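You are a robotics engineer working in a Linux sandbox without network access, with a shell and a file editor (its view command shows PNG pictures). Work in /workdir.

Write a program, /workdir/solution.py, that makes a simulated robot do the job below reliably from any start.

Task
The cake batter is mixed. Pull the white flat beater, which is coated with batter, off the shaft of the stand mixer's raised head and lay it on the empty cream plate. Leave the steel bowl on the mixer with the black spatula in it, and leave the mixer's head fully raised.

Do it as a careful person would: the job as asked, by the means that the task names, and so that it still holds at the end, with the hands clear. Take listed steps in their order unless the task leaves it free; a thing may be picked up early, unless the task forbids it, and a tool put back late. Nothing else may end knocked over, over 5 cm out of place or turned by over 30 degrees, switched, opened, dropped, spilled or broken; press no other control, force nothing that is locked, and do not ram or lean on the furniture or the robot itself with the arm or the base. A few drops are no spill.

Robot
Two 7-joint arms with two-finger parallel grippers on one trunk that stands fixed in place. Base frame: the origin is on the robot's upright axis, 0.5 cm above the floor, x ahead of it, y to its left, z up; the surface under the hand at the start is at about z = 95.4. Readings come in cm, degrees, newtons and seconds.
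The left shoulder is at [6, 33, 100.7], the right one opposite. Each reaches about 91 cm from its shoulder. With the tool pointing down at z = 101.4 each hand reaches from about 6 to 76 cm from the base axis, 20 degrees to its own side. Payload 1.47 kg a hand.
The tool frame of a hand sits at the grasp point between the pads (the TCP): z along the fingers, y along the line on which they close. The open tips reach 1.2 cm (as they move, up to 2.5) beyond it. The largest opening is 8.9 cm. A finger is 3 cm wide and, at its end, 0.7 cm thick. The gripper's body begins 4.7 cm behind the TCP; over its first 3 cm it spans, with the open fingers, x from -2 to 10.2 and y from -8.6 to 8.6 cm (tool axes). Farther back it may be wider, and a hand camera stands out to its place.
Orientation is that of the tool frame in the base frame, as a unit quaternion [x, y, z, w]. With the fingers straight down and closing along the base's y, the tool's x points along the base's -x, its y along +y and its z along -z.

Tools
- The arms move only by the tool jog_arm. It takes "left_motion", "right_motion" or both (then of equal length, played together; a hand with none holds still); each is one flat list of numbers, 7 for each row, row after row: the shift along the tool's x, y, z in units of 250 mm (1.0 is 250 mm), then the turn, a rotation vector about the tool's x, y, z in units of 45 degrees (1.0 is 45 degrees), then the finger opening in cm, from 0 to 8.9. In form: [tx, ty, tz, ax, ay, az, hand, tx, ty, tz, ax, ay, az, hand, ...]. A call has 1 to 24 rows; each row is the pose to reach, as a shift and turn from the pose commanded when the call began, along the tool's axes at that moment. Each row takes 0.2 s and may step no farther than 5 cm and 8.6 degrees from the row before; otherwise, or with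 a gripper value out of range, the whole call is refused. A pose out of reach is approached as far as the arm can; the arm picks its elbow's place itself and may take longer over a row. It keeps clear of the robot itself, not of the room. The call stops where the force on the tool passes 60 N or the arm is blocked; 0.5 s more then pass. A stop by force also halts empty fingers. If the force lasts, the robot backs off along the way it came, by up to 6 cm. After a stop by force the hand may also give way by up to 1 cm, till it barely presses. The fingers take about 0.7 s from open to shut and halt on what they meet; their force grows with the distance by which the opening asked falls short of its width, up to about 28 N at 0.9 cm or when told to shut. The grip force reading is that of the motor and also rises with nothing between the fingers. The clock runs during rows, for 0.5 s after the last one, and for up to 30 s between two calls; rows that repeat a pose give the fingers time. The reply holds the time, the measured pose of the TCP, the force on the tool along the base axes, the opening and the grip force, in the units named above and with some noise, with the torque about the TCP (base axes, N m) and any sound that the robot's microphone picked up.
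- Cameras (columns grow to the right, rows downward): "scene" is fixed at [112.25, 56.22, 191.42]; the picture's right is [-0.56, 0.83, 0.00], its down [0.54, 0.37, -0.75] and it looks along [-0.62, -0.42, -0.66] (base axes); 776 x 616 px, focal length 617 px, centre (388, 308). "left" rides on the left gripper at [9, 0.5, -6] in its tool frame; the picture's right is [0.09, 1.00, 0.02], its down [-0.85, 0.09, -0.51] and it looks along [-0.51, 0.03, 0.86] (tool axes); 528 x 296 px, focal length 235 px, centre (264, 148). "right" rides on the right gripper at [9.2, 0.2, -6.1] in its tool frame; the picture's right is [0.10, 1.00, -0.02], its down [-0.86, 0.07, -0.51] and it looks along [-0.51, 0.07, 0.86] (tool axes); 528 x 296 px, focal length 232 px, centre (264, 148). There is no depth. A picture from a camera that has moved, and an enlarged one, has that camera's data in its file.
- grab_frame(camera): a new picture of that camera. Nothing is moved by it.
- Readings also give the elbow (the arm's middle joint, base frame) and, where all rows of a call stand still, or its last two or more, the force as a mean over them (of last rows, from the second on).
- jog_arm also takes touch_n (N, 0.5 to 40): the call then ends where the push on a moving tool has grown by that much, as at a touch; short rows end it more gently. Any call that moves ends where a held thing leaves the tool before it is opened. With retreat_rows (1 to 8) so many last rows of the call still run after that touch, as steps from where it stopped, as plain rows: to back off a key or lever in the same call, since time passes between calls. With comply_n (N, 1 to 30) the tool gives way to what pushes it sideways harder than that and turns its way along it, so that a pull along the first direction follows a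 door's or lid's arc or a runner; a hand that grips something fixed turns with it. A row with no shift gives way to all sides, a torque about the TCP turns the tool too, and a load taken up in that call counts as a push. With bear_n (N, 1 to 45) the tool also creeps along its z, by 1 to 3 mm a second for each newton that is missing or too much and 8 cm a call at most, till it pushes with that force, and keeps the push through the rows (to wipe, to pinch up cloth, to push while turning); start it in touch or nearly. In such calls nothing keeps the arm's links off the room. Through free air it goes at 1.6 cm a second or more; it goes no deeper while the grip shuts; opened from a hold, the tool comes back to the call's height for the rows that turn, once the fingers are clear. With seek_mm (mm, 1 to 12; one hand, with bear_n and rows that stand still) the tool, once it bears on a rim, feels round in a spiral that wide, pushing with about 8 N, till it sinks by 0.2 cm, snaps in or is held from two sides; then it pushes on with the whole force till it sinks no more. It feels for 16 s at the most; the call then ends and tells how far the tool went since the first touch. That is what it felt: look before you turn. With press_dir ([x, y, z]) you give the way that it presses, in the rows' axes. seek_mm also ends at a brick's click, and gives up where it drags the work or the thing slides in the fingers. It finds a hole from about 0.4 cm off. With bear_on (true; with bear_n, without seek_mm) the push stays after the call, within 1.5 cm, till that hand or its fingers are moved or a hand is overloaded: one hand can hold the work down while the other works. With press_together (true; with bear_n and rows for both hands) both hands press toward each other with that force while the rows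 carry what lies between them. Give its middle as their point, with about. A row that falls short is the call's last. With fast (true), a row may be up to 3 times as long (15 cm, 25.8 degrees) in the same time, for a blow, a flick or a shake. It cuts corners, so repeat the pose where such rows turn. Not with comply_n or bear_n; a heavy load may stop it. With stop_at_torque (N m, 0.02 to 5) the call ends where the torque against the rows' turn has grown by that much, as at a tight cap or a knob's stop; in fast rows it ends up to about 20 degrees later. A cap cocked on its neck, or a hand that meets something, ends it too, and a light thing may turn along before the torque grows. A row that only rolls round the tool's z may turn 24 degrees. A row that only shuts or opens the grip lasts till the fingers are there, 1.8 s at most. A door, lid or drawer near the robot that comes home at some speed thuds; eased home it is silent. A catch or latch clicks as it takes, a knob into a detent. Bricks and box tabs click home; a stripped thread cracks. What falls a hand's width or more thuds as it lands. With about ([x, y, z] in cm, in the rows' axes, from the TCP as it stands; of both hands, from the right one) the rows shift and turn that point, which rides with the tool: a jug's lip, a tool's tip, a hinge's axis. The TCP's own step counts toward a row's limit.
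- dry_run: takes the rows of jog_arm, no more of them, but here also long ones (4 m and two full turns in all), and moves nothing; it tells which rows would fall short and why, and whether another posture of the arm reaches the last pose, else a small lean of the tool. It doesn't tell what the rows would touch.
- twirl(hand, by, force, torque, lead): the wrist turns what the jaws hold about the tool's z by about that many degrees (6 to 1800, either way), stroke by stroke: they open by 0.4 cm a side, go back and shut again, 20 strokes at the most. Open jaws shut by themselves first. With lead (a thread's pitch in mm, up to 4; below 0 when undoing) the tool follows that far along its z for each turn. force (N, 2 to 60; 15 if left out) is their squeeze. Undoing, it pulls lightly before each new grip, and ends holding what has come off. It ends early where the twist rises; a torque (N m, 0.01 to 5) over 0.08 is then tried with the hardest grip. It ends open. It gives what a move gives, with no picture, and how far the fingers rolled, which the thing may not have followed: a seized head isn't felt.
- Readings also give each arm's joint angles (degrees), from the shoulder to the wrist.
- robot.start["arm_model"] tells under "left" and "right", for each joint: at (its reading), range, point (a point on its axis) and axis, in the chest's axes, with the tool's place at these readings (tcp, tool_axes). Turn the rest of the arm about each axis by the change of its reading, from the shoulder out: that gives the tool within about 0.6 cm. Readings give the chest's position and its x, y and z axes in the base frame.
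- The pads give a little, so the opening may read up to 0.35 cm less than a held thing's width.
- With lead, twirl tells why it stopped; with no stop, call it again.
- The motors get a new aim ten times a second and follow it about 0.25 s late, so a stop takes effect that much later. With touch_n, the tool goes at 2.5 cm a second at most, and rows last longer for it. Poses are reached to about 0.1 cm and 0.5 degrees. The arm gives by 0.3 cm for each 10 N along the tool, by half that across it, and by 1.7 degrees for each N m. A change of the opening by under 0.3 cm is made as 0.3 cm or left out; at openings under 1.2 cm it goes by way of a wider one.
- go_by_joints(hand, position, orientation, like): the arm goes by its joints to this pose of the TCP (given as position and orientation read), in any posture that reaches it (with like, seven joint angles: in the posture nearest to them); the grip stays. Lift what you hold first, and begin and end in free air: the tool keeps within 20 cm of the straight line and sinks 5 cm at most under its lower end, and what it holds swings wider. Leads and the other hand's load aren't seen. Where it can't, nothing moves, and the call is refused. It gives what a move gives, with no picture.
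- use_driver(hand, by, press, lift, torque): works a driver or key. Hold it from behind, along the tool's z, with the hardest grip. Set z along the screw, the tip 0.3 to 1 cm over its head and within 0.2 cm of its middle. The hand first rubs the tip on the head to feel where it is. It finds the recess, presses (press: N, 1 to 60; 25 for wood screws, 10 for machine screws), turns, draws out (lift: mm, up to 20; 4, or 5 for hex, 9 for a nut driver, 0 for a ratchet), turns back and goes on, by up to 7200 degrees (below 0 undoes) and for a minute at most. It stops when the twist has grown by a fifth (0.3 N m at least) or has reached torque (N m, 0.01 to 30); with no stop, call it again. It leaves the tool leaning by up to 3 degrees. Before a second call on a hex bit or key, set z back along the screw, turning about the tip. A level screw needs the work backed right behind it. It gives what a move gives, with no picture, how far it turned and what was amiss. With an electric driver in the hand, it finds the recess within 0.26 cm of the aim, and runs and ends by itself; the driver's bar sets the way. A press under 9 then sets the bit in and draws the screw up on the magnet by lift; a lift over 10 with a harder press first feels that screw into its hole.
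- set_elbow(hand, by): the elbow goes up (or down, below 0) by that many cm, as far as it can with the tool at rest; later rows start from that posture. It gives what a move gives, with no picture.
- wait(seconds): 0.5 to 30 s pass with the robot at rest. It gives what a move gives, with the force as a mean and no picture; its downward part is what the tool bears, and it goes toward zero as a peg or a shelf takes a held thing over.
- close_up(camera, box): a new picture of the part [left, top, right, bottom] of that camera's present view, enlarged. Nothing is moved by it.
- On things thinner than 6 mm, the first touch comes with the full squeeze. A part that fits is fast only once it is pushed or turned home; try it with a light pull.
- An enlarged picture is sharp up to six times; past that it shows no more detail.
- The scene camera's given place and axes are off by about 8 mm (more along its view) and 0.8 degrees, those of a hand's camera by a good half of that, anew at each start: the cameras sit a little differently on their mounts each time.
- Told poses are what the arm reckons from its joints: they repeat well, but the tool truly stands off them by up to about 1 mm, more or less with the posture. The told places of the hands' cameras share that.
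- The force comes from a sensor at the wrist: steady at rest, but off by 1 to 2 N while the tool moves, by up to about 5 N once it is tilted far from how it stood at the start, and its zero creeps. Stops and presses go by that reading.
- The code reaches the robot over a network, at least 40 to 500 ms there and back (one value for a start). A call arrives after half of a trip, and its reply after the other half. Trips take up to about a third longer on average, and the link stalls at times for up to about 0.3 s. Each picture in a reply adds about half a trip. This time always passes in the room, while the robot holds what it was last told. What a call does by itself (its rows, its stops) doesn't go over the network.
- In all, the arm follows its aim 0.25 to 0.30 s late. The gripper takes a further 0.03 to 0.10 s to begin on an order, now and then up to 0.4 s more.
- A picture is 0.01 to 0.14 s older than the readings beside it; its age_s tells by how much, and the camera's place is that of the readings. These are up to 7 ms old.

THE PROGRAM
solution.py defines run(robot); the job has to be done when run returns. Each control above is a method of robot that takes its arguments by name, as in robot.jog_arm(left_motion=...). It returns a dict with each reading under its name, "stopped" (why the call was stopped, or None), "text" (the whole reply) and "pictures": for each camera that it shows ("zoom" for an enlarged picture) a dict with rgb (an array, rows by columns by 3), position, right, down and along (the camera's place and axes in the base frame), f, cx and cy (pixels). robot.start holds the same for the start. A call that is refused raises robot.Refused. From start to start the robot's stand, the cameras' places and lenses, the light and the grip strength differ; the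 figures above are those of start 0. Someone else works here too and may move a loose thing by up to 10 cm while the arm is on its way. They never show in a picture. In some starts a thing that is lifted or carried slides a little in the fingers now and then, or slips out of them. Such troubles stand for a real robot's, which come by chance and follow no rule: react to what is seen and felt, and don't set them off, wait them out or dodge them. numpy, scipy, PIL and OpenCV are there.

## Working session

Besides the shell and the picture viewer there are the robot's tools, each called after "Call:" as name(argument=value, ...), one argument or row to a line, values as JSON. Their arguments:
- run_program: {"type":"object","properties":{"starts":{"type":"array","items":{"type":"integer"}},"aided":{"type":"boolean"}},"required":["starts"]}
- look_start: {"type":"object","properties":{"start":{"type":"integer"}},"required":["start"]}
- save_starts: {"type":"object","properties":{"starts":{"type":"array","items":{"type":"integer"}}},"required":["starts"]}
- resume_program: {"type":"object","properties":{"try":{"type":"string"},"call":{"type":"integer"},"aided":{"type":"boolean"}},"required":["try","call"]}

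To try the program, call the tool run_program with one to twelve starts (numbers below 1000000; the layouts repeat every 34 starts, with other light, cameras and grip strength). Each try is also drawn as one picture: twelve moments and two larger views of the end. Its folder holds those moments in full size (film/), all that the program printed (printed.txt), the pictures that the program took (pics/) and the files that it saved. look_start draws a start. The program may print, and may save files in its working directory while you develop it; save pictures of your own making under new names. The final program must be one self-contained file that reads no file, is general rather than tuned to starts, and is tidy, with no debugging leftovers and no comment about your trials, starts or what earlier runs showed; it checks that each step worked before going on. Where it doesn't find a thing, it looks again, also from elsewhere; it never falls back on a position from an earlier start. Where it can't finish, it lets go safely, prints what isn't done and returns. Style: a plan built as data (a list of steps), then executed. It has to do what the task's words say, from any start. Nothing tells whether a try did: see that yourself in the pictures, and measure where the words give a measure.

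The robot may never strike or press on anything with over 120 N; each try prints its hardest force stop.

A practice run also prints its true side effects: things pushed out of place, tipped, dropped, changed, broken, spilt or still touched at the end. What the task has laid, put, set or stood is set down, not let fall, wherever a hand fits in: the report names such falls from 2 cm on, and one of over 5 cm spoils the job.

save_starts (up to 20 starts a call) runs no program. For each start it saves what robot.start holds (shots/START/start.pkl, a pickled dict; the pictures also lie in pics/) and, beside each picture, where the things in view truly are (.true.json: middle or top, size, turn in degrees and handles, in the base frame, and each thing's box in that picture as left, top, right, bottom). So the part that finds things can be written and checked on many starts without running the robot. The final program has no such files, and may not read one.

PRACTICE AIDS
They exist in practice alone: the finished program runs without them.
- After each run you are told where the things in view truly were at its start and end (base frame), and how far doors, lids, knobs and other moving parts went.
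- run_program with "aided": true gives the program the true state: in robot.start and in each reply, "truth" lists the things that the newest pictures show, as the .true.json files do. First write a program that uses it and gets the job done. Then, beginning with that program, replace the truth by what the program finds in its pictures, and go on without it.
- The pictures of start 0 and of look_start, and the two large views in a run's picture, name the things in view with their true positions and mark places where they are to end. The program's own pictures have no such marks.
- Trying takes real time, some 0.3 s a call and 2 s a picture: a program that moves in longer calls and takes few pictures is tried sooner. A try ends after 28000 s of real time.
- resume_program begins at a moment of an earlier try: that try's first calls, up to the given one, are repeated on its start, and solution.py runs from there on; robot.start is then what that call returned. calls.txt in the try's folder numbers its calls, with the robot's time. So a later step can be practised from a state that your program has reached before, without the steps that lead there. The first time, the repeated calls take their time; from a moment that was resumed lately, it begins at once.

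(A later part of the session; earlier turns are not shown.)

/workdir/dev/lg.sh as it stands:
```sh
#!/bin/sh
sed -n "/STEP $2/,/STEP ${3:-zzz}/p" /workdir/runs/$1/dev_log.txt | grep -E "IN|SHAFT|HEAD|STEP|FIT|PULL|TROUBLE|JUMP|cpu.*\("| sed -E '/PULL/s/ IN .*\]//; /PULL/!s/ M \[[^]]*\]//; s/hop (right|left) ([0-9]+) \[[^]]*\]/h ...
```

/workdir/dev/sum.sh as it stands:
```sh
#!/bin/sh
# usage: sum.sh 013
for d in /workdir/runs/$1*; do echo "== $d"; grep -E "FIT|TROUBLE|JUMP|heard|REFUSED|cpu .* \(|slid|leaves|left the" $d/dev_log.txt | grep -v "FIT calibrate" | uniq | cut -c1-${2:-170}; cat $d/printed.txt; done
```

Call:
run_program(
  starts=[2,36,70,41,43,45],
  aided=true,
)

```text
start 2: the program ran to its end; ended at 99 s after 74 calls; force stops 0; side effects: beater is still touched; picture: runs/033_start2/film.png
truly, at the start (base frame, cm): flat beater middle [76.1, 27.4, 126.0], turned 50.0 degrees; cream side plate middle [80.6, -9.0, 98.3], turned 51.0 degrees; vanilla bottle cap middle [54.9, -62.6, 114.7], turned 176.0 degrees; vanilla bottle middle [54.9, -62.6, 105.6], turned 176.0 degrees; wire whisk middle [66.1, -34.0, 98.8], turned 114.0 degrees
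truly, at the end (base frame, cm): flat beater middle [74.0, 24.8, 124.9], turned 47.0 degrees; cream side plate middle [80.6, -9.0, 98.3], turned 51.0 degrees; beater shaft middle [75.8, 34.3, 130.5], turned to 8.0 degrees (shut 0.0, open 360.0); mixer gear hub middle [75.9, 35.3, 133.0], turned to 3.3 degrees (shut 0.0, open 360.0); mixer head middle [75.6, 46.2, 129.3], turned to 57.0 degrees (shut 0.0, open 57.0); mixer speed dial middle [83.0, 47.1, 131.1], turned to 0.0 degrees (shut 0.0, open 180.0); rubber spatula middle [73.4, 19.6, 113.5], turned -109.0 degrees; steel mixing bowl middle [76.1, 26.0, 108.6], turned 84.0 degrees; stand mixer middle [75.8, 35.8, 108.3], turned 92.0 degrees; wire whisk middle [66.1, -34.0, 98.8], turned 114.0 degrees; plastic chopping board middle [72.7, -14.5, 96.7], turned 85.0 degrees; vanilla bottle cap middle [54.9, -62.6, 114.7], turned 176.0 degrees; pistachio cookie middle [109.6, 45.8, 109.0], turned -136.0 degrees; glass mixing bowl middle [90.4, -50.2, 101.4], turned 25.0 degrees; striped dish cloth middle [61.6, 59.8, 96.4], its own corners [[68.2, 51.5, 96.2], [68.3, 52.1, 96.4], [68.0, 52.2, 96.5], [67.5, 51.8, 96.7]], 26% lying open
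truly, parts that move: beater shaft turns from 0 (shut) to 360 (open) degrees: 0 at the start, -0.2 to 14.3 on the way, 8 at the end; mixer gear hub turns from 0 (shut) to 360 (open) degrees: 0 at the start, -0.1 to 6 on the way, 3.3 at the end; mixer head turns from 0 (shut) to 57 (open) degrees: 57 at the start, 56.6 to 57 on the way, 57 at the end; mixer speed dial turns from 0 (shut) to 180 (open) degrees: 0 at the start, 0 to 0 on the way, 0 at the end
could not lift the beater clear: the left hand did not get where it was sent
not done: held

start 36: the program ran to its end; ended at 87 s after 57 calls; force stops 0; side effects: none; picture: runs/033_start36/film.png
truly, at the start (base frame, cm): flat beater middle [76.1, 27.4, 126.0], turned 50.0 degrees; cream side plate middle [80.6, -9.0, 98.3], turned 51.0 degrees; vanilla bottle cap middle [54.9, -62.6, 114.7], turned 176.0 degrees; vanilla bottle middle [54.9, -62.6, 105.6], turned 176.0 degrees; wire whisk middle [66.1, -33.9, 98.8], turned 114.0 degrees; beater shaft middle [75.9, 34.3, 130.5], turned to 0.0 degrees (shut 0.0, open 360.0); mixer gear hub middle [75.9, 35.3, 133.0], turned to 0.0 degrees (shut 0.0, open 360.0); rubber spatula middle [73.4, 19.6, 113.5], turned -109.0 degrees
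truly, at the end (base frame, cm): flat beater middle [76.1, 27.4, 126.0], turned 50.0 degrees; cream side plate middle [80.6, -9.0, 98.3], turned 51.0 degrees; mixer gear hub middle [75.9, 35.3, 133.0], turned to -0.0 degrees (shut 0.0, open 360.0); beater shaft middle [75.9, 34.3, 130.5], turned to -0.0 degrees (shut 0.0, open 360.0); mixer head middle [75.6, 46.2, 129.3], turned to 57.0 degrees (shut 0.0, open 57.0); mixer speed dial middle [83.0, 47.1, 131.1], turned to 0.0 degrees (shut 0.0, open 180.0); rubber spatula middle [73.4, 19.6, 113.5], turned -109.0 degrees; steel mixing bowl middle [76.1, 26.0, 108.6], turned 84.0 degrees; wire whisk middle [66.1, -33.9, 98.8], turned 114.0 degrees; plastic chopping board middle [72.7, -14.5, 96.7], turned 85.0 degrees; stand mixer middle [75.8, 35.8, 108.3], turned 92.0 degrees; ring biscuit middle [76.4, 67.5, 113.6], turned -151.0 degrees
truly, parts that move: beater shaft turns from 0 (shut) to 360 (open) degrees: 0 at the start, 0 to 0 on the way, -0 at the end; mixer gear hub turns from 0 (shut) to 360 (open) degrees: 0 at the start, 0 to 0 on the way, -0 at the end; mixer head turns from 0 (shut) to 57 (open) degrees: 57 at the start, 57 to 57 on the way, 57 at the end; mixer speed dial turns from 0 (shut) to 180 (open) degrees: 0 at the start, 0 to 0 on the way, 0 at the end
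could not feel for the hub: the fingers did not meet the hub
not done: unseen

start 70: the program ran to its end; ended at 156 s after 130 calls; force stops 0; side effects: none; picture: runs/033_start70/film.png
truly, at the start (base frame, cm): flat beater middle [76.1, 27.4, 126.0], turned 50.0 degrees; cream side plate middle [80.6, -9.0, 98.3], turned 51.0 degrees; vanilla bottle cap middle [54.9, -62.6, 114.7], turned 176.0 degrees; vanilla bottle middle [54.9, -62.6, 105.6], turned 176.0 degrees; wire whisk middle [66.1, -33.9, 98.8], turned 114.0 degrees
truly, at the end (base frame, cm): flat beater middle [80.4, -10.2, 98.9], turned -59.0 degrees; cream side plate middle [80.5, -9.0, 98.3], turned 49.0 degrees; rubber spatula middle [73.4, 19.6, 113.5], turned -109.0 degrees; plastic chopping board middle [72.7, -14.5, 96.7], turned 85.0 degrees; vanilla bottle cap middle [54.9, -62.6, 114.7], turned 176.0 degrees; wire whisk middle [66.1, -33.9, 98.8], turned 114.0 degrees; steel mixing bowl middle [76.1, 26.0, 108.6], turned 84.0 degrees; beater shaft middle [75.8, 34.3, 130.5], turned to 7.4 degrees (shut 0.0, open 360.0); vanilla bottle middle [54.9, -62.6, 105.6], turned 176.0 degrees; mixer gear hub middle [75.9, 35.3, 133.0], turned to 3.1 degrees (shut 0.0, open 360.0)
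truly, parts that move: mixer gear hub turns from 0 (shut) to 360 (open) degrees: 0 at the start, 0 to 3.1 on the way, 3.1 at the end; mixer head turns from 0 (shut) to 57 (open) degrees: 57 at the start, 56.7 to 57 on the way, 57 at the end; beater shaft turns from 0 (shut) to 360 (open) degrees: 0 at the start, -0.1 to 7.4 on the way, 7.4 at the end; mixer speed dial turns from 0 (shut) to 180 (open) degrees: 0 at the start, 0 to 0 on the way, 0 at the end

start 41: the program ran to its end; ended at 171 s after 113 calls; force stops 0; side effects: none; picture: runs/033_start41/film.png
truly, at the start (base frame, cm): flat beater middle [65.7, 16.6, 128.7], turned 57.0 degrees; cream side plate middle [76.4, -18.6, 100.5], turned 136.0 degrees; mixer head middle [62.9, 35.4, 132.1], turned to 57.0 degrees (shut 0.0, open 57.0); striped dish cloth middle [47.1, 47.5, 98.5], its own corners [[54.8, 39.9, 98.3], [54.9, 40.6, 98.5], [54.6, 40.6, 98.7], [54.1, 40.1, 98.9]], 26% lying open; beater shaft middle [64.7, 23.5, 133.3], turned to -0.0 degrees (shut 0.0, open 360.0); mixer gear hub middle [64.5, 24.5, 135.9], turned to -0.0 degrees (shut 0.0, open 360.0); ring biscuit middle [56.7, 60.2, 117.0], turned 55.0 degrees; stand mixer middle [64.4, 25.0, 110.6], turned 98.0 degrees; ring biscuit middle [53.5, 63.4, 117.7], turned 18.0 degrees; ring biscuit middle [61.1, 56.9, 116.4], turned -144.0 degrees; ring biscuit middle [57.6, 59.5, 113.0], turned -114.0 degrees; ring biscuit middle [53.0, 63.9, 113.6], turned -140.0 degrees; ring biscuit middle [59.0, 60.8, 115.6], turned 120.0 degrees; mixer speed dial middle [70.3, 37.3, 133.9], turned to 0.0 degrees (shut 0.0, open 180.0); ring biscuit middle [55.1, 64.9, 115.5], turned 78.0 degrees; ring biscuit middle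 [61.5, 59.6, 117.2], turned 92.0 degrees
truly, at the end (base frame, cm): flat beater middle [77.4, -18.2, 101.0], turned 14.0 degrees; cream side plate middle [76.4, -18.3, 100.5], turned 141.0 degrees; mixer gear hub middle [64.5, 24.5, 135.9], turned to 1.1 degrees (shut 0.0, open 360.0); beater shaft middle [64.6, 23.5, 133.3], turned to 2.7 degrees (shut 0.0, open 360.0); mixer head middle [62.9, 35.5, 132.1], turned to 57.0 degrees (shut 0.0, open 57.0); mixer speed dial middle [70.3, 37.3, 133.9], turned to 0.0 degrees (shut 0.0, open 180.0); plastic chopping board middle [67.4, -26.2, 98.8], turned 92.0 degrees; wire whisk middle [66.6, -44.4, 101.3], turned 75.0 degrees; rubber spatula middle [63.9, 8.3, 115.9], turned -102.0 degrees
truly, parts that move: mixer head turns from 0 (shut) to 57 (open) degrees: 57 at the start, 57 to 57 on the way, 57 at the end; beater shaft turns from 0 (shut) to 360 (open) degrees: -0 at the start, -0 to 4.7 on the way, 2.7 at the end; mixer gear hub turns from 0 (shut) to 360 (open) degrees: -0 at the start, -0 to 2 on the way, 1.1 at the end; mixer speed dial turns from 0 (shut) to 180 (open) degrees: 0 at the start, 0 to 0 on the way, 0 at the end

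start 43: the program ran to its end; ended at 149 s after 119 calls; force stops 0; side effects: none; picture: runs/033_start43/film.png
truly, at the start (base frame, cm): flat beater middle [51.8, 22.3, 112.4], turned 63.0 degrees; cream side plate middle [65.0, -7.9, 87.9], turned -147.0 degrees; mixer gear hub middle [50.0, 29.0, 118.7], turned to 0.0 degrees (shut 0.0, open 360.0); beater shaft middle [50.3, 28.2, 116.4], turned to 0.0 degrees (shut 0.0, open 360.0); mixer head middle [47.6, 38.3, 115.4], turned to 57.0 degrees (shut 0.0, open 57.0); mixer speed dial middle [53.8, 40.7, 117.0], turned to 0.0 degrees (shut 0.0, open 180.0); rubber spatula middle [51.1, 14.9, 101.4], turned -96.0 degrees; steel mixing bowl middle [52.2, 21.1, 97.1], turned 97.0 degrees; stand mixer middle [49.8, 29.5, 96.7], turned 105.0 degrees
truly, at the end (base frame, cm): flat beater middle [65.0, -7.8, 88.2], turned 1.0 degrees; cream side plate middle [65.0, -7.9, 87.9], turned -147.0 degrees; mixer gear hub middle [50.0, 29.0, 118.7], turned to 0.9 degrees (shut 0.0, open 360.0); beater shaft middle [50.2, 28.2, 116.4], turned to 2.2 degrees (shut 0.0, open 360.0); mixer head middle [47.6, 38.3, 115.4], turned to 57.0 degrees (shut 0.0, open 57.0); mixer speed dial middle [53.8, 40.7, 117.0], turned to 0.0 degrees (shut 0.0, open 180.0); plastic chopping board middle [57.4, -14.5, 86.5], turned 98.0 degrees; rubber spatula middle [51.1, 15.0, 101.3], turned -96.0 degrees; wire whisk middle [56.1, -32.2, 88.4], turned 84.0 degrees
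truly, parts that move: mixer gear hub turns from 0 (shut) to 360 (open) degrees: 0 at the start, 0 to 0.9 on the way, 0.9 at the end; beater shaft turns from 0 (shut) to 360 (open) degrees: 0 at the start, 0 to 2.2 on the way, 2.2 at the end; mixer head turns from 0 (shut) to 57 (open) degrees: 57 at the start, 57 to 57 on the way, 57 at the end; mixer speed dial turns from 0 (shut) to 180 (open) degrees: 0 at the start, 0 to 0 on the way, 0 at the end

start 45: the program ran to its end; ended at 150 s after 110 calls; force stops 0; side effects: none; picture: runs/033_start45/film.png
truly, at the start (base frame, cm): flat beater middle [57.0, 9.2, 113.9], turned 50.0 degrees; cream side plate middle [60.9, -23.5, 89.1], turned 66.0 degrees; ring biscuit middle [50.6, 51.3, 104.4], turned 12.0 degrees; glass jar lid middle [58.6, 54.5, 122.3], turned 84.0 degrees; ring biscuit middle [50.0, 55.9, 103.8], turned -9.0 degrees; ring biscuit middle [53.1, 48.2, 103.8], turned 49.0 degrees; ring biscuit middle [50.2, 51.8, 100.8], turned -145.0 degrees; ring biscuit middle [52.1, 52.5, 102.5], turned 72.0 degrees; ring biscuit middle [52.7, 58.4, 104.2], turned 88.0 degrees; ring biscuit middle [51.4, 60.4, 103.6], turned -130.0 degrees; ring biscuit middle [52.3, 56.8, 103.0], turned 135.0 degrees; ring biscuit middle [55.0, 52.5, 104.2], turned 80.0 degrees; ring biscuit middle [50.7, 57.5, 100.0], turned 168.0 degrees; ring biscuit middle [56.7, 53.2, 105.3], turned 106.0 degrees; ring biscuit middle [55.2, 48.4, 102.6], turned 114.0 degrees; ring biscuit middle [57.8, 48.7, 105.4], turned 80.0 degrees
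truly, at the end (base frame, cm): flat beater middle [61.8, -23.5, 89.5], turned -10.0 degrees; cream side plate middle [60.8, -23.4, 89.1], turned 65.0 degrees; mixer gear hub middle [56.8, 16.3, 120.2], turned to 0.8 degrees (shut 0.0, open 360.0); beater shaft middle [56.8, 15.4, 117.9], turned to 1.9 degrees (shut 0.0, open 360.0); plastic chopping board middle [54.5, -28.4, 87.6], turned 85.0 degrees; mixer head middle [56.4, 26.0, 116.9], turned to 57.0 degrees (shut 0.0, open 57.0); wire whisk middle [52.1, -43.6, 89.8], turned 69.0 degrees; mixer speed dial middle [63.0, 27.0, 118.5], turned to 0.0 degrees (shut 0.0, open 180.0); rubber spatula middle [54.7, 2.2, 102.6], turned -108.0 degrees; steel mixing bowl middle [57.1, 8.0, 98.3], turned 84.0 degrees
truly, parts that move: mixer head turns from 0 (shut) to 57 (open) degrees: 57 at the start, 57 to 57 on the way, 57 at the end; mixer gear hub turns from 0 (shut) to 360 (open) degrees: -0 at the start, -0 to 0.9 on the way, 0.8 at the end; mixer speed dial turns from 0 (shut) to 180 (open) degrees: -0 at the start, -0 to -0 on the way, 0 at the end; beater shaft turns from 0 (shut) to 360 (open) degrees: -0 at the start, -0.1 to 2.2 on the way, 1.9 at the end
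```

```bash
cd /workdir && dev/sum.sh 033 130 | grep -v "spot_plate\|align"; dev/lg.sh 033_start2 "feel" | cut -c1-125; sed -n '/STEP feel/,$p' runs/033_start36/dev_log.txt | cut -c1-150
```

```text
== /workdir/runs/033_start2
  FIT find_mixer [0.56 0.42 0.54] [ 1.7   0.09 -0.28] hd -1.1 s 1.021
  FIT find_mixer [0.51 0.53 0.48] [ 1.75  0.17 -0.21] hd 0.8 s 1.028
  cpu 0.2 (24, -13)
  FIT measure_beater [0.57] [-0.41  0.1   0.19] tilt -0.0 yaw 0.9
  FIT measure_beater [0.57 0.56] [-0.38  0.08  0.16] tilt -0.0 yaw -0.1
  cpu 0.0 (24, -13)
    71 PULL d [-0.31 -1.17  0.01] F [-0.3  0.3  0.3] M [0.16 0.01 0.23] w 1.98 HEAD 57.0 SHAFT 14.3 IN [7.1 0.  3.5] g [0.5 0.8 0.
  TROUBLE the left hand did not get where it was sent
could not lift the beater clear: the left hand did not get where it was sent
not done: held
== /workdir/runs/033_start36
  FIT find_mixer [0.58 0.42 0.58] [-0.59  0.28 -0.17] hd -2.2 s 0.997
  FIT find_mixer [0.56 0.54 0.44] [-0.45  0.44 -0.2 ] hd 3.0 s 0.995
  cpu 0.2 (36, -13)
  FIT measure_beater [0.63] [-1.05  0.14  0.77] tilt -0.0 yaw -0.5
  FIT measure_beater [0.62 0.55] [-0.83  0.07  0.54] tilt -0.0 yaw 0.5
  TROUBLE the fingers did not meet the hub
could not feel for the hub: the fingers did not meet the hub
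not done: unseen
== /workdir/runs/033_start41
  FIT find_mixer [0.56 0.5  0.63] [-0.01  0.3   0.05] hd -1.6 s 1.021
  FIT find_mixer [0.52 0.53 0.55] [0.21 0.32 0.  ] hd 0.5 s 1.027
  cpu 0.2 (30, 6)
  FIT measure_beater [0.76 0.  ] [ 4.07  0.32 -0.09] tilt 0.0 yaw 0.6
  FIT measure_beater [0.65] [-0.67 -0.21  0.47] tilt 0.0 yaw -0.3
  FIT measure_beater [0.6  0.52] [-0.46 -0.14  0.2 ] tilt -0.0 yaw 0.2
  cpu 0.0 (30, 6)
    74 PULL d [ 0.33 -1.74 -0.04] F [ 0.5 -0.1 -0.2] M [-0.05  0.23 -0.07] w 2.01 SHAFT 2.7 IN [6.  0.1 0.4] g [0.5 0.8 0. ] heard
  FIT measure_held [0.41 0.52] [-0.11  0.07 -0.04] tilt -0.2 yaw -1.0
  FIT   pitch 4 roll 30 grip at [-0.13 -1.51  0.3 ]
  FIT measure_held [0.45 0.47] [-0.13  0.06 -0.08] tilt 1.5 yaw 0.3
  FIT   pitch 0 roll 29 grip at [-0.2  -1.51  0.31]
  FIT measure_beater [0.76 0.66] [-0.55  0.06 -0.19] tilt -3.9 yaw 0.2
== /workdir/runs/033_start43
  FIT find_mixer [0.53 0.44 0.64] [-0.28  0.51  0.22] hd -2.2 s 0.999
  FIT find_mixer [0.54 0.5  0.56] [-0.34  0.62  0.33] hd -0.4 s 1.005
  cpu 0.2 (30, 0)
  FIT measure_beater [0.51 0.  ] [-0.05  0.62  0.44] tilt 0.0 yaw -0.3
  FIT measure_beater [0.74] [-1.08 -0.11  0.54] tilt 0.0 yaw -0.3
  FIT measure_beater [0.7  0.65] [-0.68 -0.12  0.33] tilt 0.0 yaw 0.3
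  cpu 0.0 (30, 0)
    69 PULL d [ 0.25 -1.68 -0.09] F [ 0.4  0.1 -0.2] M [ 0.09  0.08 -0.06] w 1.77 SHAFT 2.2 IN [5.1 0.  1.4] g [0.5 0.8 0.1] heard
  FIT measure_held [0.53 0.39] [-0.29 -0.18  0.21] tilt 0.1 yaw -0.2
  FIT   pitch -3 roll 29 grip at [-0.2  -0.9   0.16]
  FIT measure_held [0.46 0.21] [-0.35 -0.22  0.11] tilt -0.6 yaw 0.4
  FIT   pitch -3 roll 28 grip at [-0.09 -0.62  0.17]
  FIT measure_beater [0.71 0.63] [-0.92  0.14  0.58] tilt -3.1 yaw 0.3
== /workdir/runs/033_start45
  FIT find_mixer [0.54 0.43 0.68] [ 0.28  0.26 -0.4 ] hd -0.5 s 1.018
  FIT find_mixer [0.53 0.48 0.63] [ 0.04  0.39 -0.19] hd -0.1 s 1.020
  cpu 0.2 (30, 6)
  FIT measure_beater [0.59 0.  ] [ 0.73  0.39 -0.18] tilt 0.0 yaw 0.0
  FIT measure_beater [0.56] [-0.73 -0.04  0.31] tilt 0.0 yaw -0.2
  FIT measure_beater [0.55 0.54] [-0.48 -0.05  0.14] tilt 0.0 yaw 0.1
  cpu 0.0 (30, 6)
    67 PULL d [ 0.04 -1.23 -0.07] F [-2.5 -1.1  1.5] M [ 0.23 -0.52 -0.28] w 1.76 SHAFT 1.9 IN [ 5.2 -0.   0.6] g [ 0.6  0.8 -0. ]
  FIT measure_held [0.43 0.61] [0.18 0.1  0.02] tilt 0.2 yaw -1.3
  FIT   pitch 2 roll 32 grip at [-0.24 -1.59  0.04]
   . 78 JUMP right 18 [  50.   -3.  -15.  109. -115.   42. -117.] [63.3, -5.67, 125.43] 1.76 IN [ 5.2 -0.1  0.6] g [ 0.6  0.8 -0. 
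   . 79 JUMP right 17 [ 46.  -3. -17. 113. -95.  41. -98.] [64.59, -12.97, 118.26] 1.76 IN [ 5.2 -0.1  0.5] g [0.9 0.4 0.2]
  FIT measure_held [0.43 0.42] [-0.06 -0.28 -0.1 ] tilt 0.2 yaw 0.0
  FIT   pitch 5 roll 30 grip at [-0.23 -1.36  0.35]
  FIT measure_beater [0.72 0.56] [-0.47 -0.13 -0.08] tilt -3.1 yaw 0.3
== /workdir/runs/033_start70
  FIT find_mixer [0.58 0.48 0.64] [0.05 0.15 0.08] hd 0.0 s 1.001
  FIT find_mixer [0.5  0.55 0.56] [ 0.32  0.22 -0.08] hd 1.1 s 1.012
  cpu 0.2 (24, -13)
  FIT measure_beater [0.65] [-0.78  0.21  0.28] tilt -0.0 yaw 0.8
  FIT measure_beater [0.64 0.6 ] [-0.56  0.16  0.19] tilt -0.0 yaw 0.8
  cpu 0.0 (24, -13)
    69 PULL d [-0.19 -1.34  0.31] F [-0.   0.1  0.5] M [ 0.08 -0.09 -0.22] w 1.96 HEAD 57.0 IN [ 6.5 -0.1  4.7] g [0.5 0.8 0.3] he
  FIT measure_held [0.45 0.35] [-0.32  0.12 -0.02] tilt -0.1 yaw -1.9
  FIT   pitch -18 roll 17 grip at [-1.46 -0.18  0.46]
  FIT measure_held [0.61 0.47] [-0.18  0.17 -0.03] tilt -2.1 yaw -0.9
  FIT   pitch -58 roll 15 grip at [-0.49  1.    0.04]
  FIT measure_held [0.6  0.47] [ 0.   -0.06 -0.17] tilt -2.9 yaw -1.8
  FIT   pitch -65 roll 15 grip at [-0.48  1.18  0.01]
  FIT measure_beater [0.78 0.62] [-0.8   0.54  0.14] tilt 0.2 yaw -0.8
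STEP feel for the hub t 57.4
    51 l [74.36, 32.68, 129.36] F [-1.2, -1.2, -0.6] w 3.04 0.1 IN [ 5.8 -0.   2.9] g [0.5 0.8 0.1]
    52 l [74.27, 33.86, 130.2] F [-0.8, -2.1, -1.5] w 3.04 0.0 IN [7.2 0.  3.2] g [0.5 0.8 0.1] stopped in row 19 (left hand)
STEP grip the sleeve t 62.9
    53 l [74.27, 33.88, 130.17] F [-2.2, -1.6, -0.5] w 2.08 20.0 SHAFT 0.1 IN [ 7.2 -0.   3.2] g [0.5 0.8 0.1]
  cpu 0.0 (24, -13)
STEP ease the beater out of its seat t 64.3
    54 PULL d [0. 0. 0.] F [-4.7 -2.9 -2.5] M [ 0.1  -0.23  0.83] w 2.08 SHAFT -0.1
    55 PULL d [-0.01  0.   -0.01] F [ 8.7  4.1 -1.9] M [ 0.04 -0.47  0.65] w 2.08 SHAFT 0.1
    56 PULL d [-0.03 -0.01 -0.02] F [-0.2  4.7 -1.4] M [ 0.23 -0.32  1.02] w 2.08
    57 PULL d [-0.04 -0.04 -0.05] F [4.5 7.7 1.7] M [0.58 0.42 0.83] w 2.08 HEAD 56.9 SHAFT -0.0
    58 PULL d [-0.05 -0.07 -0.05] F [2.  6.4 0.7] M [0.59 0.28 1.08] w 2.08 SHAFT -0.2
    59 PULL d [-0.05 -0.14 -0.03] F [5.9 8.3 1.6] M [ 0.23 -0.05  0.68] w 1.98 HEAD 56.7 SHAFT 0.6
    60 PULL d [-0.05 -0.18 -0.04] F [5.  9.  1.4] M [ 0.11 -0.01  0.58] w 1.98 HEAD 56.6 SHAFT 1.5
    61 PULL d [-0.06 -0.19 -0.03] F [ 3.1  6.2 -0.3] M [ 0.23 -0.13  0.86] w 1.98 SHAFT 2.2
    62 PULL d [-0.06 -0.2  -0.02] F [3.  6.2 0.1] M [ 0.3  -0.07  0.91] w 1.98 SHAFT 2.9
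    63 PULL d [-0.06 -0.24 -0.07] F [4.4 7.2 1.2] M [0.25 0.01 0.6 ] w 1.98 SHAFT 3.9
    64 PULL d [-0.05 -0.26 -0.07] F [ 3.9  8.1 -0.2] M [ 0.06 -0.01  0.7 ] w 1.98 SHAFT 4.6
    65 PULL d [-0.05 -0.27 -0.07] F [1.9 6.4 0. ] M [ 0.21 -0.14  0.83] w 1.98 SHAFT 5.1
    66 PULL d [-0.04 -0.27 -0.07] F [ 0.2  5.8 -0.2] M [ 0.27 -0.13  1.19] w 1.98 SHAFT 5.4
    67 PULL d [-0.03 -0.28 -0.06] F [ 3.7  5.5 -0.6] M [ 0.14 -0.28  1.31] w 1.98 SHAFT 5.8
    68 PULL d [-0.11 -0.47 -0.04] F [6.4 7.6 1.8] M [ 0.1  -0.05  0.56] w 1.98 SHAFT 12.0
    69 PULL d [-0.1  -0.47 -0.03] F [5.7 8.2 1. ] M [ 0.11 -0.05  0.58] w 1.98 SHAFT 12.3
    70 PULL d [-0.09 -0.46 -0.04] F [2.7 7.4 1. ] M [ 0.13 -0.03  0.57] w 1.98 SHAFT 12.7
    71 PULL d [-0.31 -1.17  0.01] F [-0.3  0.3  0.3] M [0.16 0.01 0.23] w 1.98 HEAD 57.0 SHAFT 14.3 heard: pop
STEP pull the beater off t 94.3
    72 PULL d [-0.38 -1.38 -0.01] F [-0.1  0.2  0.2] M [0.17 0.02 0.2 ] w 1.98
    73 PULL d [-0.41 -2.71  0.  ] F [-0.2  0.4  0.2] M [0.17 0.01 0.18] w 1.98
STEP lift the beater clear t 97.7
    74 l [74.0, 31.28, 129.24] F [-1.3, -1.1, 0.0] w 1.98 19.5 SHAFT 8.0 IN [6.9 0.  3.5] g [0.5 0.8 0.2] stopped in row 4 (l
  TROUBLE the left hand did not get where it was sent
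STEP feel for the hub t 75.7
    54 l [73.56, 32.19, 129.54] F [0.2, -0.3, 0.0] M [0.02, 0.01, 0.06] w 3.0 0.1 IN [ 5.5 -0.1  3.5] g [0.5 0.8 0.2]
    55 l [73.38, 33.77, 130.6] F [-0.7, -1.4, -0.4] M [0.05, -0.02, 0.05] w 3.0 0.2 IN [ 7.3 -0.   4. ] g [0.5 0.8 0.2]
  TROUBLE the fingers did not meet the hub
  cpu 0.0 
    56 l [68.55, 32.54, 130.71] F [0.2, -0.4, 0.0] M [0.03, 0.0, 0.08] w 3.0 0.1 IN [ 5.7 -0.1  8.6] g [0.5 0.8 0.2]
    57 l [60.13, 32.87, 133.36] F [0.2, -0.2, -0.3] M [0.02, -0.03, 0.05] w 3.0 0.1
```

```bash
cd /workdir && dev/lg.sh 033_start43 "pull" | grep -v "STEP\|FIT" | cut -c1-135 | tail -22;  dev/lg.sh 033_start70 "ease" "line it"| cut -c1-125; dev/lg.sh 033_start70 "lay it"| cut -c1-135;
```

```text
    65 PULL d [ 0.   -0.03 -0.  ] F [ 5.7 14.6  0.7] M [0.12 0.08 0.15] w 1.77 SHAFT 0.4
    66 PULL d [ 0.   -0.04  0.  ] F [ 6.2 15.6  0. ] M [0.11 0.07 0.17] w 1.77
    67 PULL d [-0.01 -0.32  0.  ] F [ 4.6 14.9  0.1] M [0.11 0.09 0.14] w 1.77 SHAFT 2.1
    68 PULL d [-0.01 -0.32 -0.01] F [ 3.9 15.9  0.3] M [0.12 0.09 0.16] w 1.77
    69 PULL d [ 0.25 -1.68 -0.09] F [ 0.4  0.1 -0.2] M [ 0.09  0.08 -0.06] w 1.77 SHAFT 2.2 heard: pop
    70 PULL d [ 0.17 -3.02 -0.1 ] F [ 0.6  0.2 -0. ] M [ 0.08  0.12 -0.07] w 1.77
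    73 r [50.65, 21.77, 119.64] F [0.2, 0.0, -1.8] w 1.77 27.8 IN [5.5 0.1 1.5] g [0.5 0.8 0.1]
   . 77 hop 3 [54.41, 15.12, 127.88] 1.77 IN [5.5 0.  1.4] g [0.8 0.6 0. ]
   . 78 hop 7 [57.69, 7.0, 134.21] 1.77 IN [5.5 0.  1.4] g [0.9 0.3 0. ]
   . 79 hop 11 [60.43, -2.08, 138.58] 1.71 IN [5.8 0.  1.4] g [1.  0.  0.1]
   . 80 hop 5 [62.69, -11.28, 140.68] 1.71 IN [ 5.8 -0.   1.4] g [ 0.9 -0.3  0.2]
   . 81 hop 6 [64.36, -20.93, 140.82] 1.71 IN [ 5.7 -0.   1.4] g [ 0.8 -0.5  0.3]
   . 82 hop 4 [65.4, -29.69, 139.08] 1.71 IN [ 5.8 -0.   1.4] g [ 0.6 -0.7  0.4]
   . 83 hop 2 [65.86, -44.76, 131.0] 1.71 IN [5.8 0.  1.5] g [ 0.1 -0.7  0.7]
   . 84 hop 3 [63.45, -33.32, 132.31] 1.71 IN [ 5.7 -0.   1.4] g [ 0.1 -0.7  0.7]
   . 85 hop 3 [63.0, -22.44, 126.64] 1.71 IN [ 5.7 -0.   1.4] g [ 0.1 -0.6  0.8]
   . 86 hop 3 [63.96, -15.3, 115.26] 1.71 IN [ 5.8 -0.   1.4] g [ 0.1 -0.5  0.9]
   . 87 hop 1 [64.59, -13.21, 100.13] 1.71 IN [5.7 0.  1.5] g [ 0.1 -0.3  1. ]
    95 r [64.56, -13.28, 93.2] F [0.6, -0.2, -1.9] w 1.71 27.5 IN [5.8 0.  1.4] g [ 0.1 -0.3  1. ]
    96 r [64.57, -13.25, 90.75] F [0.8, -0.1, -1.1] w 1.71 28.1 IN [5.7 0.  1.4] g [ 0.1 -0.3  1. ] stopped in row 13 (right hand): the
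    100 r [64.56, -13.23, 91.0] F [0.3, -0.2, 0.1] w 2.67 0.1 IN [ 5.6 -0.3  2.5] g [ 0.1 -0.3  1. ]
    101 r [63.34, -13.09, 94.81] F [0.7, -0.2, 0.2] w 2.67 0.0 IN [ 5.6 -0.2  6.5] g [ 0.1 -0.3  1. ]
STEP ease the beater out of its seat t 53.6
    49 PULL d [0. 0. 0.] F [0.9 4.1 1.8] M [ 0.02 -0.37  0.12] w 2.08 SHAFT 0.3
    50 PULL d [-0.01  0.   -0.  ] F [3.  4.6 2.6] M [ 0.07 -0.14  0.26] w 2.08 SHAFT 0.4
    51 PULL d [-0.03 -0.16  0.01] F [3.9 5.1 2.2] M [ 0.04 -0.18 -0.05] w 2.0 HEAD 56.8 SHAFT 0.7
    52 PULL d [-0.03 -0.15  0.01] F [3.6 6.2 2.2] M [ 0.08 -0.2   0.03] w 2.0 SHAFT 1.1
    53 PULL d [-0.03 -0.15  0.01] F [1.7 5.2 0.4] M [ 0.14 -0.15  0.31] w 2.0 SHAFT 1.5
    54 PULL d [-0.04 -0.15  0.02] F [4.4 6.6 1.7] M [ 0.14 -0.15  0.34] w 2.0 SHAFT 1.9
    55 PULL d [-0.04 -0.18  0.02] F [4.6 6.4 1.5] M [ 0.18 -0.24  0.46] w 2.0 SHAFT 2.6
    56 PULL d [-0.03 -0.2   0.01] F [2.8 7.2 1.1] M [ 0.17 -0.12  0.26] w 2.0 SHAFT 2.7
    57 PULL d [-0.02 -0.21  0.02] F [4.5 6.5 0.8] M [ 0.12 -0.17  0.22] w 2.0 SHAFT 3.0
    58 PULL d [-0.03 -0.23  0.01] F [2.1 5.8 0.2] M [ 0.17 -0.23  0.4 ] w 2.0 SHAFT 3.2
    59 PULL d [-0.04 -0.25  0.02] F [3.9 6.6 0.1] M [ 0.15 -0.22  0.34] w 1.96 SHAFT 3.3
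    60 PULL d [-0.04 -0.26  0.02] F [4.  7.1 0.3] M [ 0.2  -0.13  0.26] w 1.96
    61 PULL d [-0.04 -0.28  0.01] F [ 4.2  7.2 -0.4] M [ 0.14 -0.22  0.28] w 1.96
    62 PULL d [-0.04 -0.29  0.01] F [ 4.   7.3 -0.5] M [ 0.15 -0.22  0.25] w 1.96
    63 PULL d [-0.05 -0.28  0.  ] F [ 1.7  6.5 -0.7] M [ 0.08 -0.22  0.25] w 1.96 SHAFT 3.4
    64 PULL d [-0.05 -0.31 -0.  ] F [4.2 7.7 0.9] M [ 0.11 -0.16  0.15] w 1.96 SHAFT 3.5
    65 PULL d [-0.05 -0.33  0.01] F [3.9 7.9 0.7] M [ 0.08 -0.13  0.03] w 1.96 SHAFT 3.8
    66 PULL d [-0.03 -0.33  0.01] F [2.1 6.9 0.7] M [ 0.1  -0.13  0.09] w 1.96 HEAD 56.7 SHAFT 3.9
    67 PULL d [-0.04 -0.33  0.01] F [5.9 7.1 1.2] M [ 0.09 -0.15  0.18] w 1.96 SHAFT 4.3
    68 PULL d [-0.05 -0.68  0.04] F [ 0.1  4.2 -1.2] M [ 0.06 -0.11 -0.15] w 1.96 SHAFT 7.4
    69 PULL d [-0.19 -1.34  0.31] F [-0.   0.1  0.5] M [ 0.08 -0.09 -0.22] w 1.96 HEAD 57.0 heard: pop
STEP pull the beater off t 87.3
    70 PULL d [-0.3  -1.46  0.37] F [0.  0.2 0.3] M [ 0.06 -0.14 -0.22] w 1.96
    71 PULL d [-0.42 -2.71  0.38] F [-0.1  0.   0.2] M [ 0.05 -0.12 -0.21] w 1.96
STEP lift the beater clear t 90.5
    72 l [73.77, 29.52, 135.1] F [1.3, 1.0, -2.3] w 1.96 26.6 IN [ 6.5 -0.   4.6] g [0.5 0.8 0.3]
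STEP see how the beater is held t 93.7
  FIT measure_held [0.45 0.35] [-0.32  0.12 -0.02] tilt -0.1 yaw -1.9
  FIT   pitch -18 roll 17 grip at [-1.46 -0.18  0.46]
STEP make way t 93.7
STEP carry the beater to the plate t 106.7
   . 85 hop 3 [71.32, 24.38, 142.29] 1.92 IN [ 6.5 -0.   4.7] g [0.8 0.5 0.2]
   . 86 hop 5 [67.43, 19.66, 149.15] 1.92 IN [7.  0.  4.4] g [1.  0.1 0.1]
   . 87 hop 6 [69.18, 10.98, 145.32] 1.92 IN [ 7.  -0.1  4.4] g [ 0.9 -0.2  0.2]
   . 88 hop 7 [70.36, 2.88, 140.0] 1.92 IN [ 7.1 -0.1  4.7] g [ 0.8 -0.5  0.3]
   . 89 hop 1 [70.81, -4.62, 133.55] 1.92 IN [ 7.1 -0.   4.7] g [ 0.6 -0.7  0.5]
   . 90 hop 2 [70.48, -10.92, 126.29] 1.92 IN [7.1 0.  4.7] g [ 0.4 -0.7  0.6]
   . 91 hop 2 [73.59, -11.39, 113.0] 1.92 IN [ 6.6 -0.1  5.6] g [-0.1 -0.7  0.7]
STEP line it up t 115.7
STEP lay it on the plate t 122.7
    107 l [72.75, -6.07, 112.07] F [0.9, 0.8, -2.0] w 1.92 26.9 IN [ 3.3 -0.1  8.6] g [-0.3 -0.6  0.7]
    108 l [72.07, -8.7, 109.73] F [0.7, 0.8, -1.8] w 1.92 27.2 IN [ 3.3 -0.1  8.7] g [-0.3 -0.6  0.7]
    109 l [71.98, -11.07, 107.33] F [0.2, 0.8, 0.9] w 1.92 27.0 IN [4.3 0.  8. ] g [-0.3 -0.6  0.7]
    110 l [72.68, -13.12, 104.63] F [0.5, 0.9, 0.2] w 1.96 26.9 IN [ 6.  -0.   6.6] g [-0.3 -0.6  0.7]
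    111 l [72.61, -13.18, 102.1] F [1.5, 0.7, 1.6] w 1.96 26.6 IN [ 7.  -0.1  4.8] g [-0.3 -0.6  0.7] stopped in row 13 (left hand): th
  FIT spot_plate [0.22 0.45 0.82] [ 0.02 -0.08  0.32] s 1.002
    115 l [72.64, -13.21, 102.37] F [1.0, 0.6, 2.0] w 2.92 0.2 IN [ 6.6 -1.   6.1] g [-0.2 -0.6  0.7]
STEP see that it lies there t 146.5
  FIT spot_plate [0.88 0.81 0.97] [-0.21 -0.18  0.32] s 1.002
  FIT measure_beater [0.78 0.62] [-0.8   0.54  0.14] tilt 0.2 yaw -0.8
```

```bash
cd /workdir && wc -l src/*.py dev/*.py && cat build.sh
```

```text
   39 src/00_head.py
   55 src/10_geom.py
   73 src/20_shapes.py
  116 src/25_vision.py
   73 src/30_arm.py
  128 src/40_plan.py
   97 src/50_things.py
  182 src/60_robot.py
  387 src/70_job.py
   19 dev/e1.py
    6 dev/e2.py
   20 dev/e3.py
   21 dev/e4.py
   25 dev/e5.py
   52 dev/env.py
   35 dev/kin.py
   14 dev/last.py
   64 dev/lib.py
   15 dev/mont.py
    2 dev/once.py
   16 dev/res.py
   22 dev/t.py
   13 dev/tab.py
   91 dev/wrap.py
   14 dev/y1.py
   25 dev/y2.py
   23 dev/y3.py
   21 dev/y4.py
   25 dev/y5.py
 1673 total
#!/bin/sh
cd /workdir; cat src/*.py > solution.py; for f in "$@"; do cat dev/$f.py >> solution.py; done; python3 -m py_compile solution.py
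```

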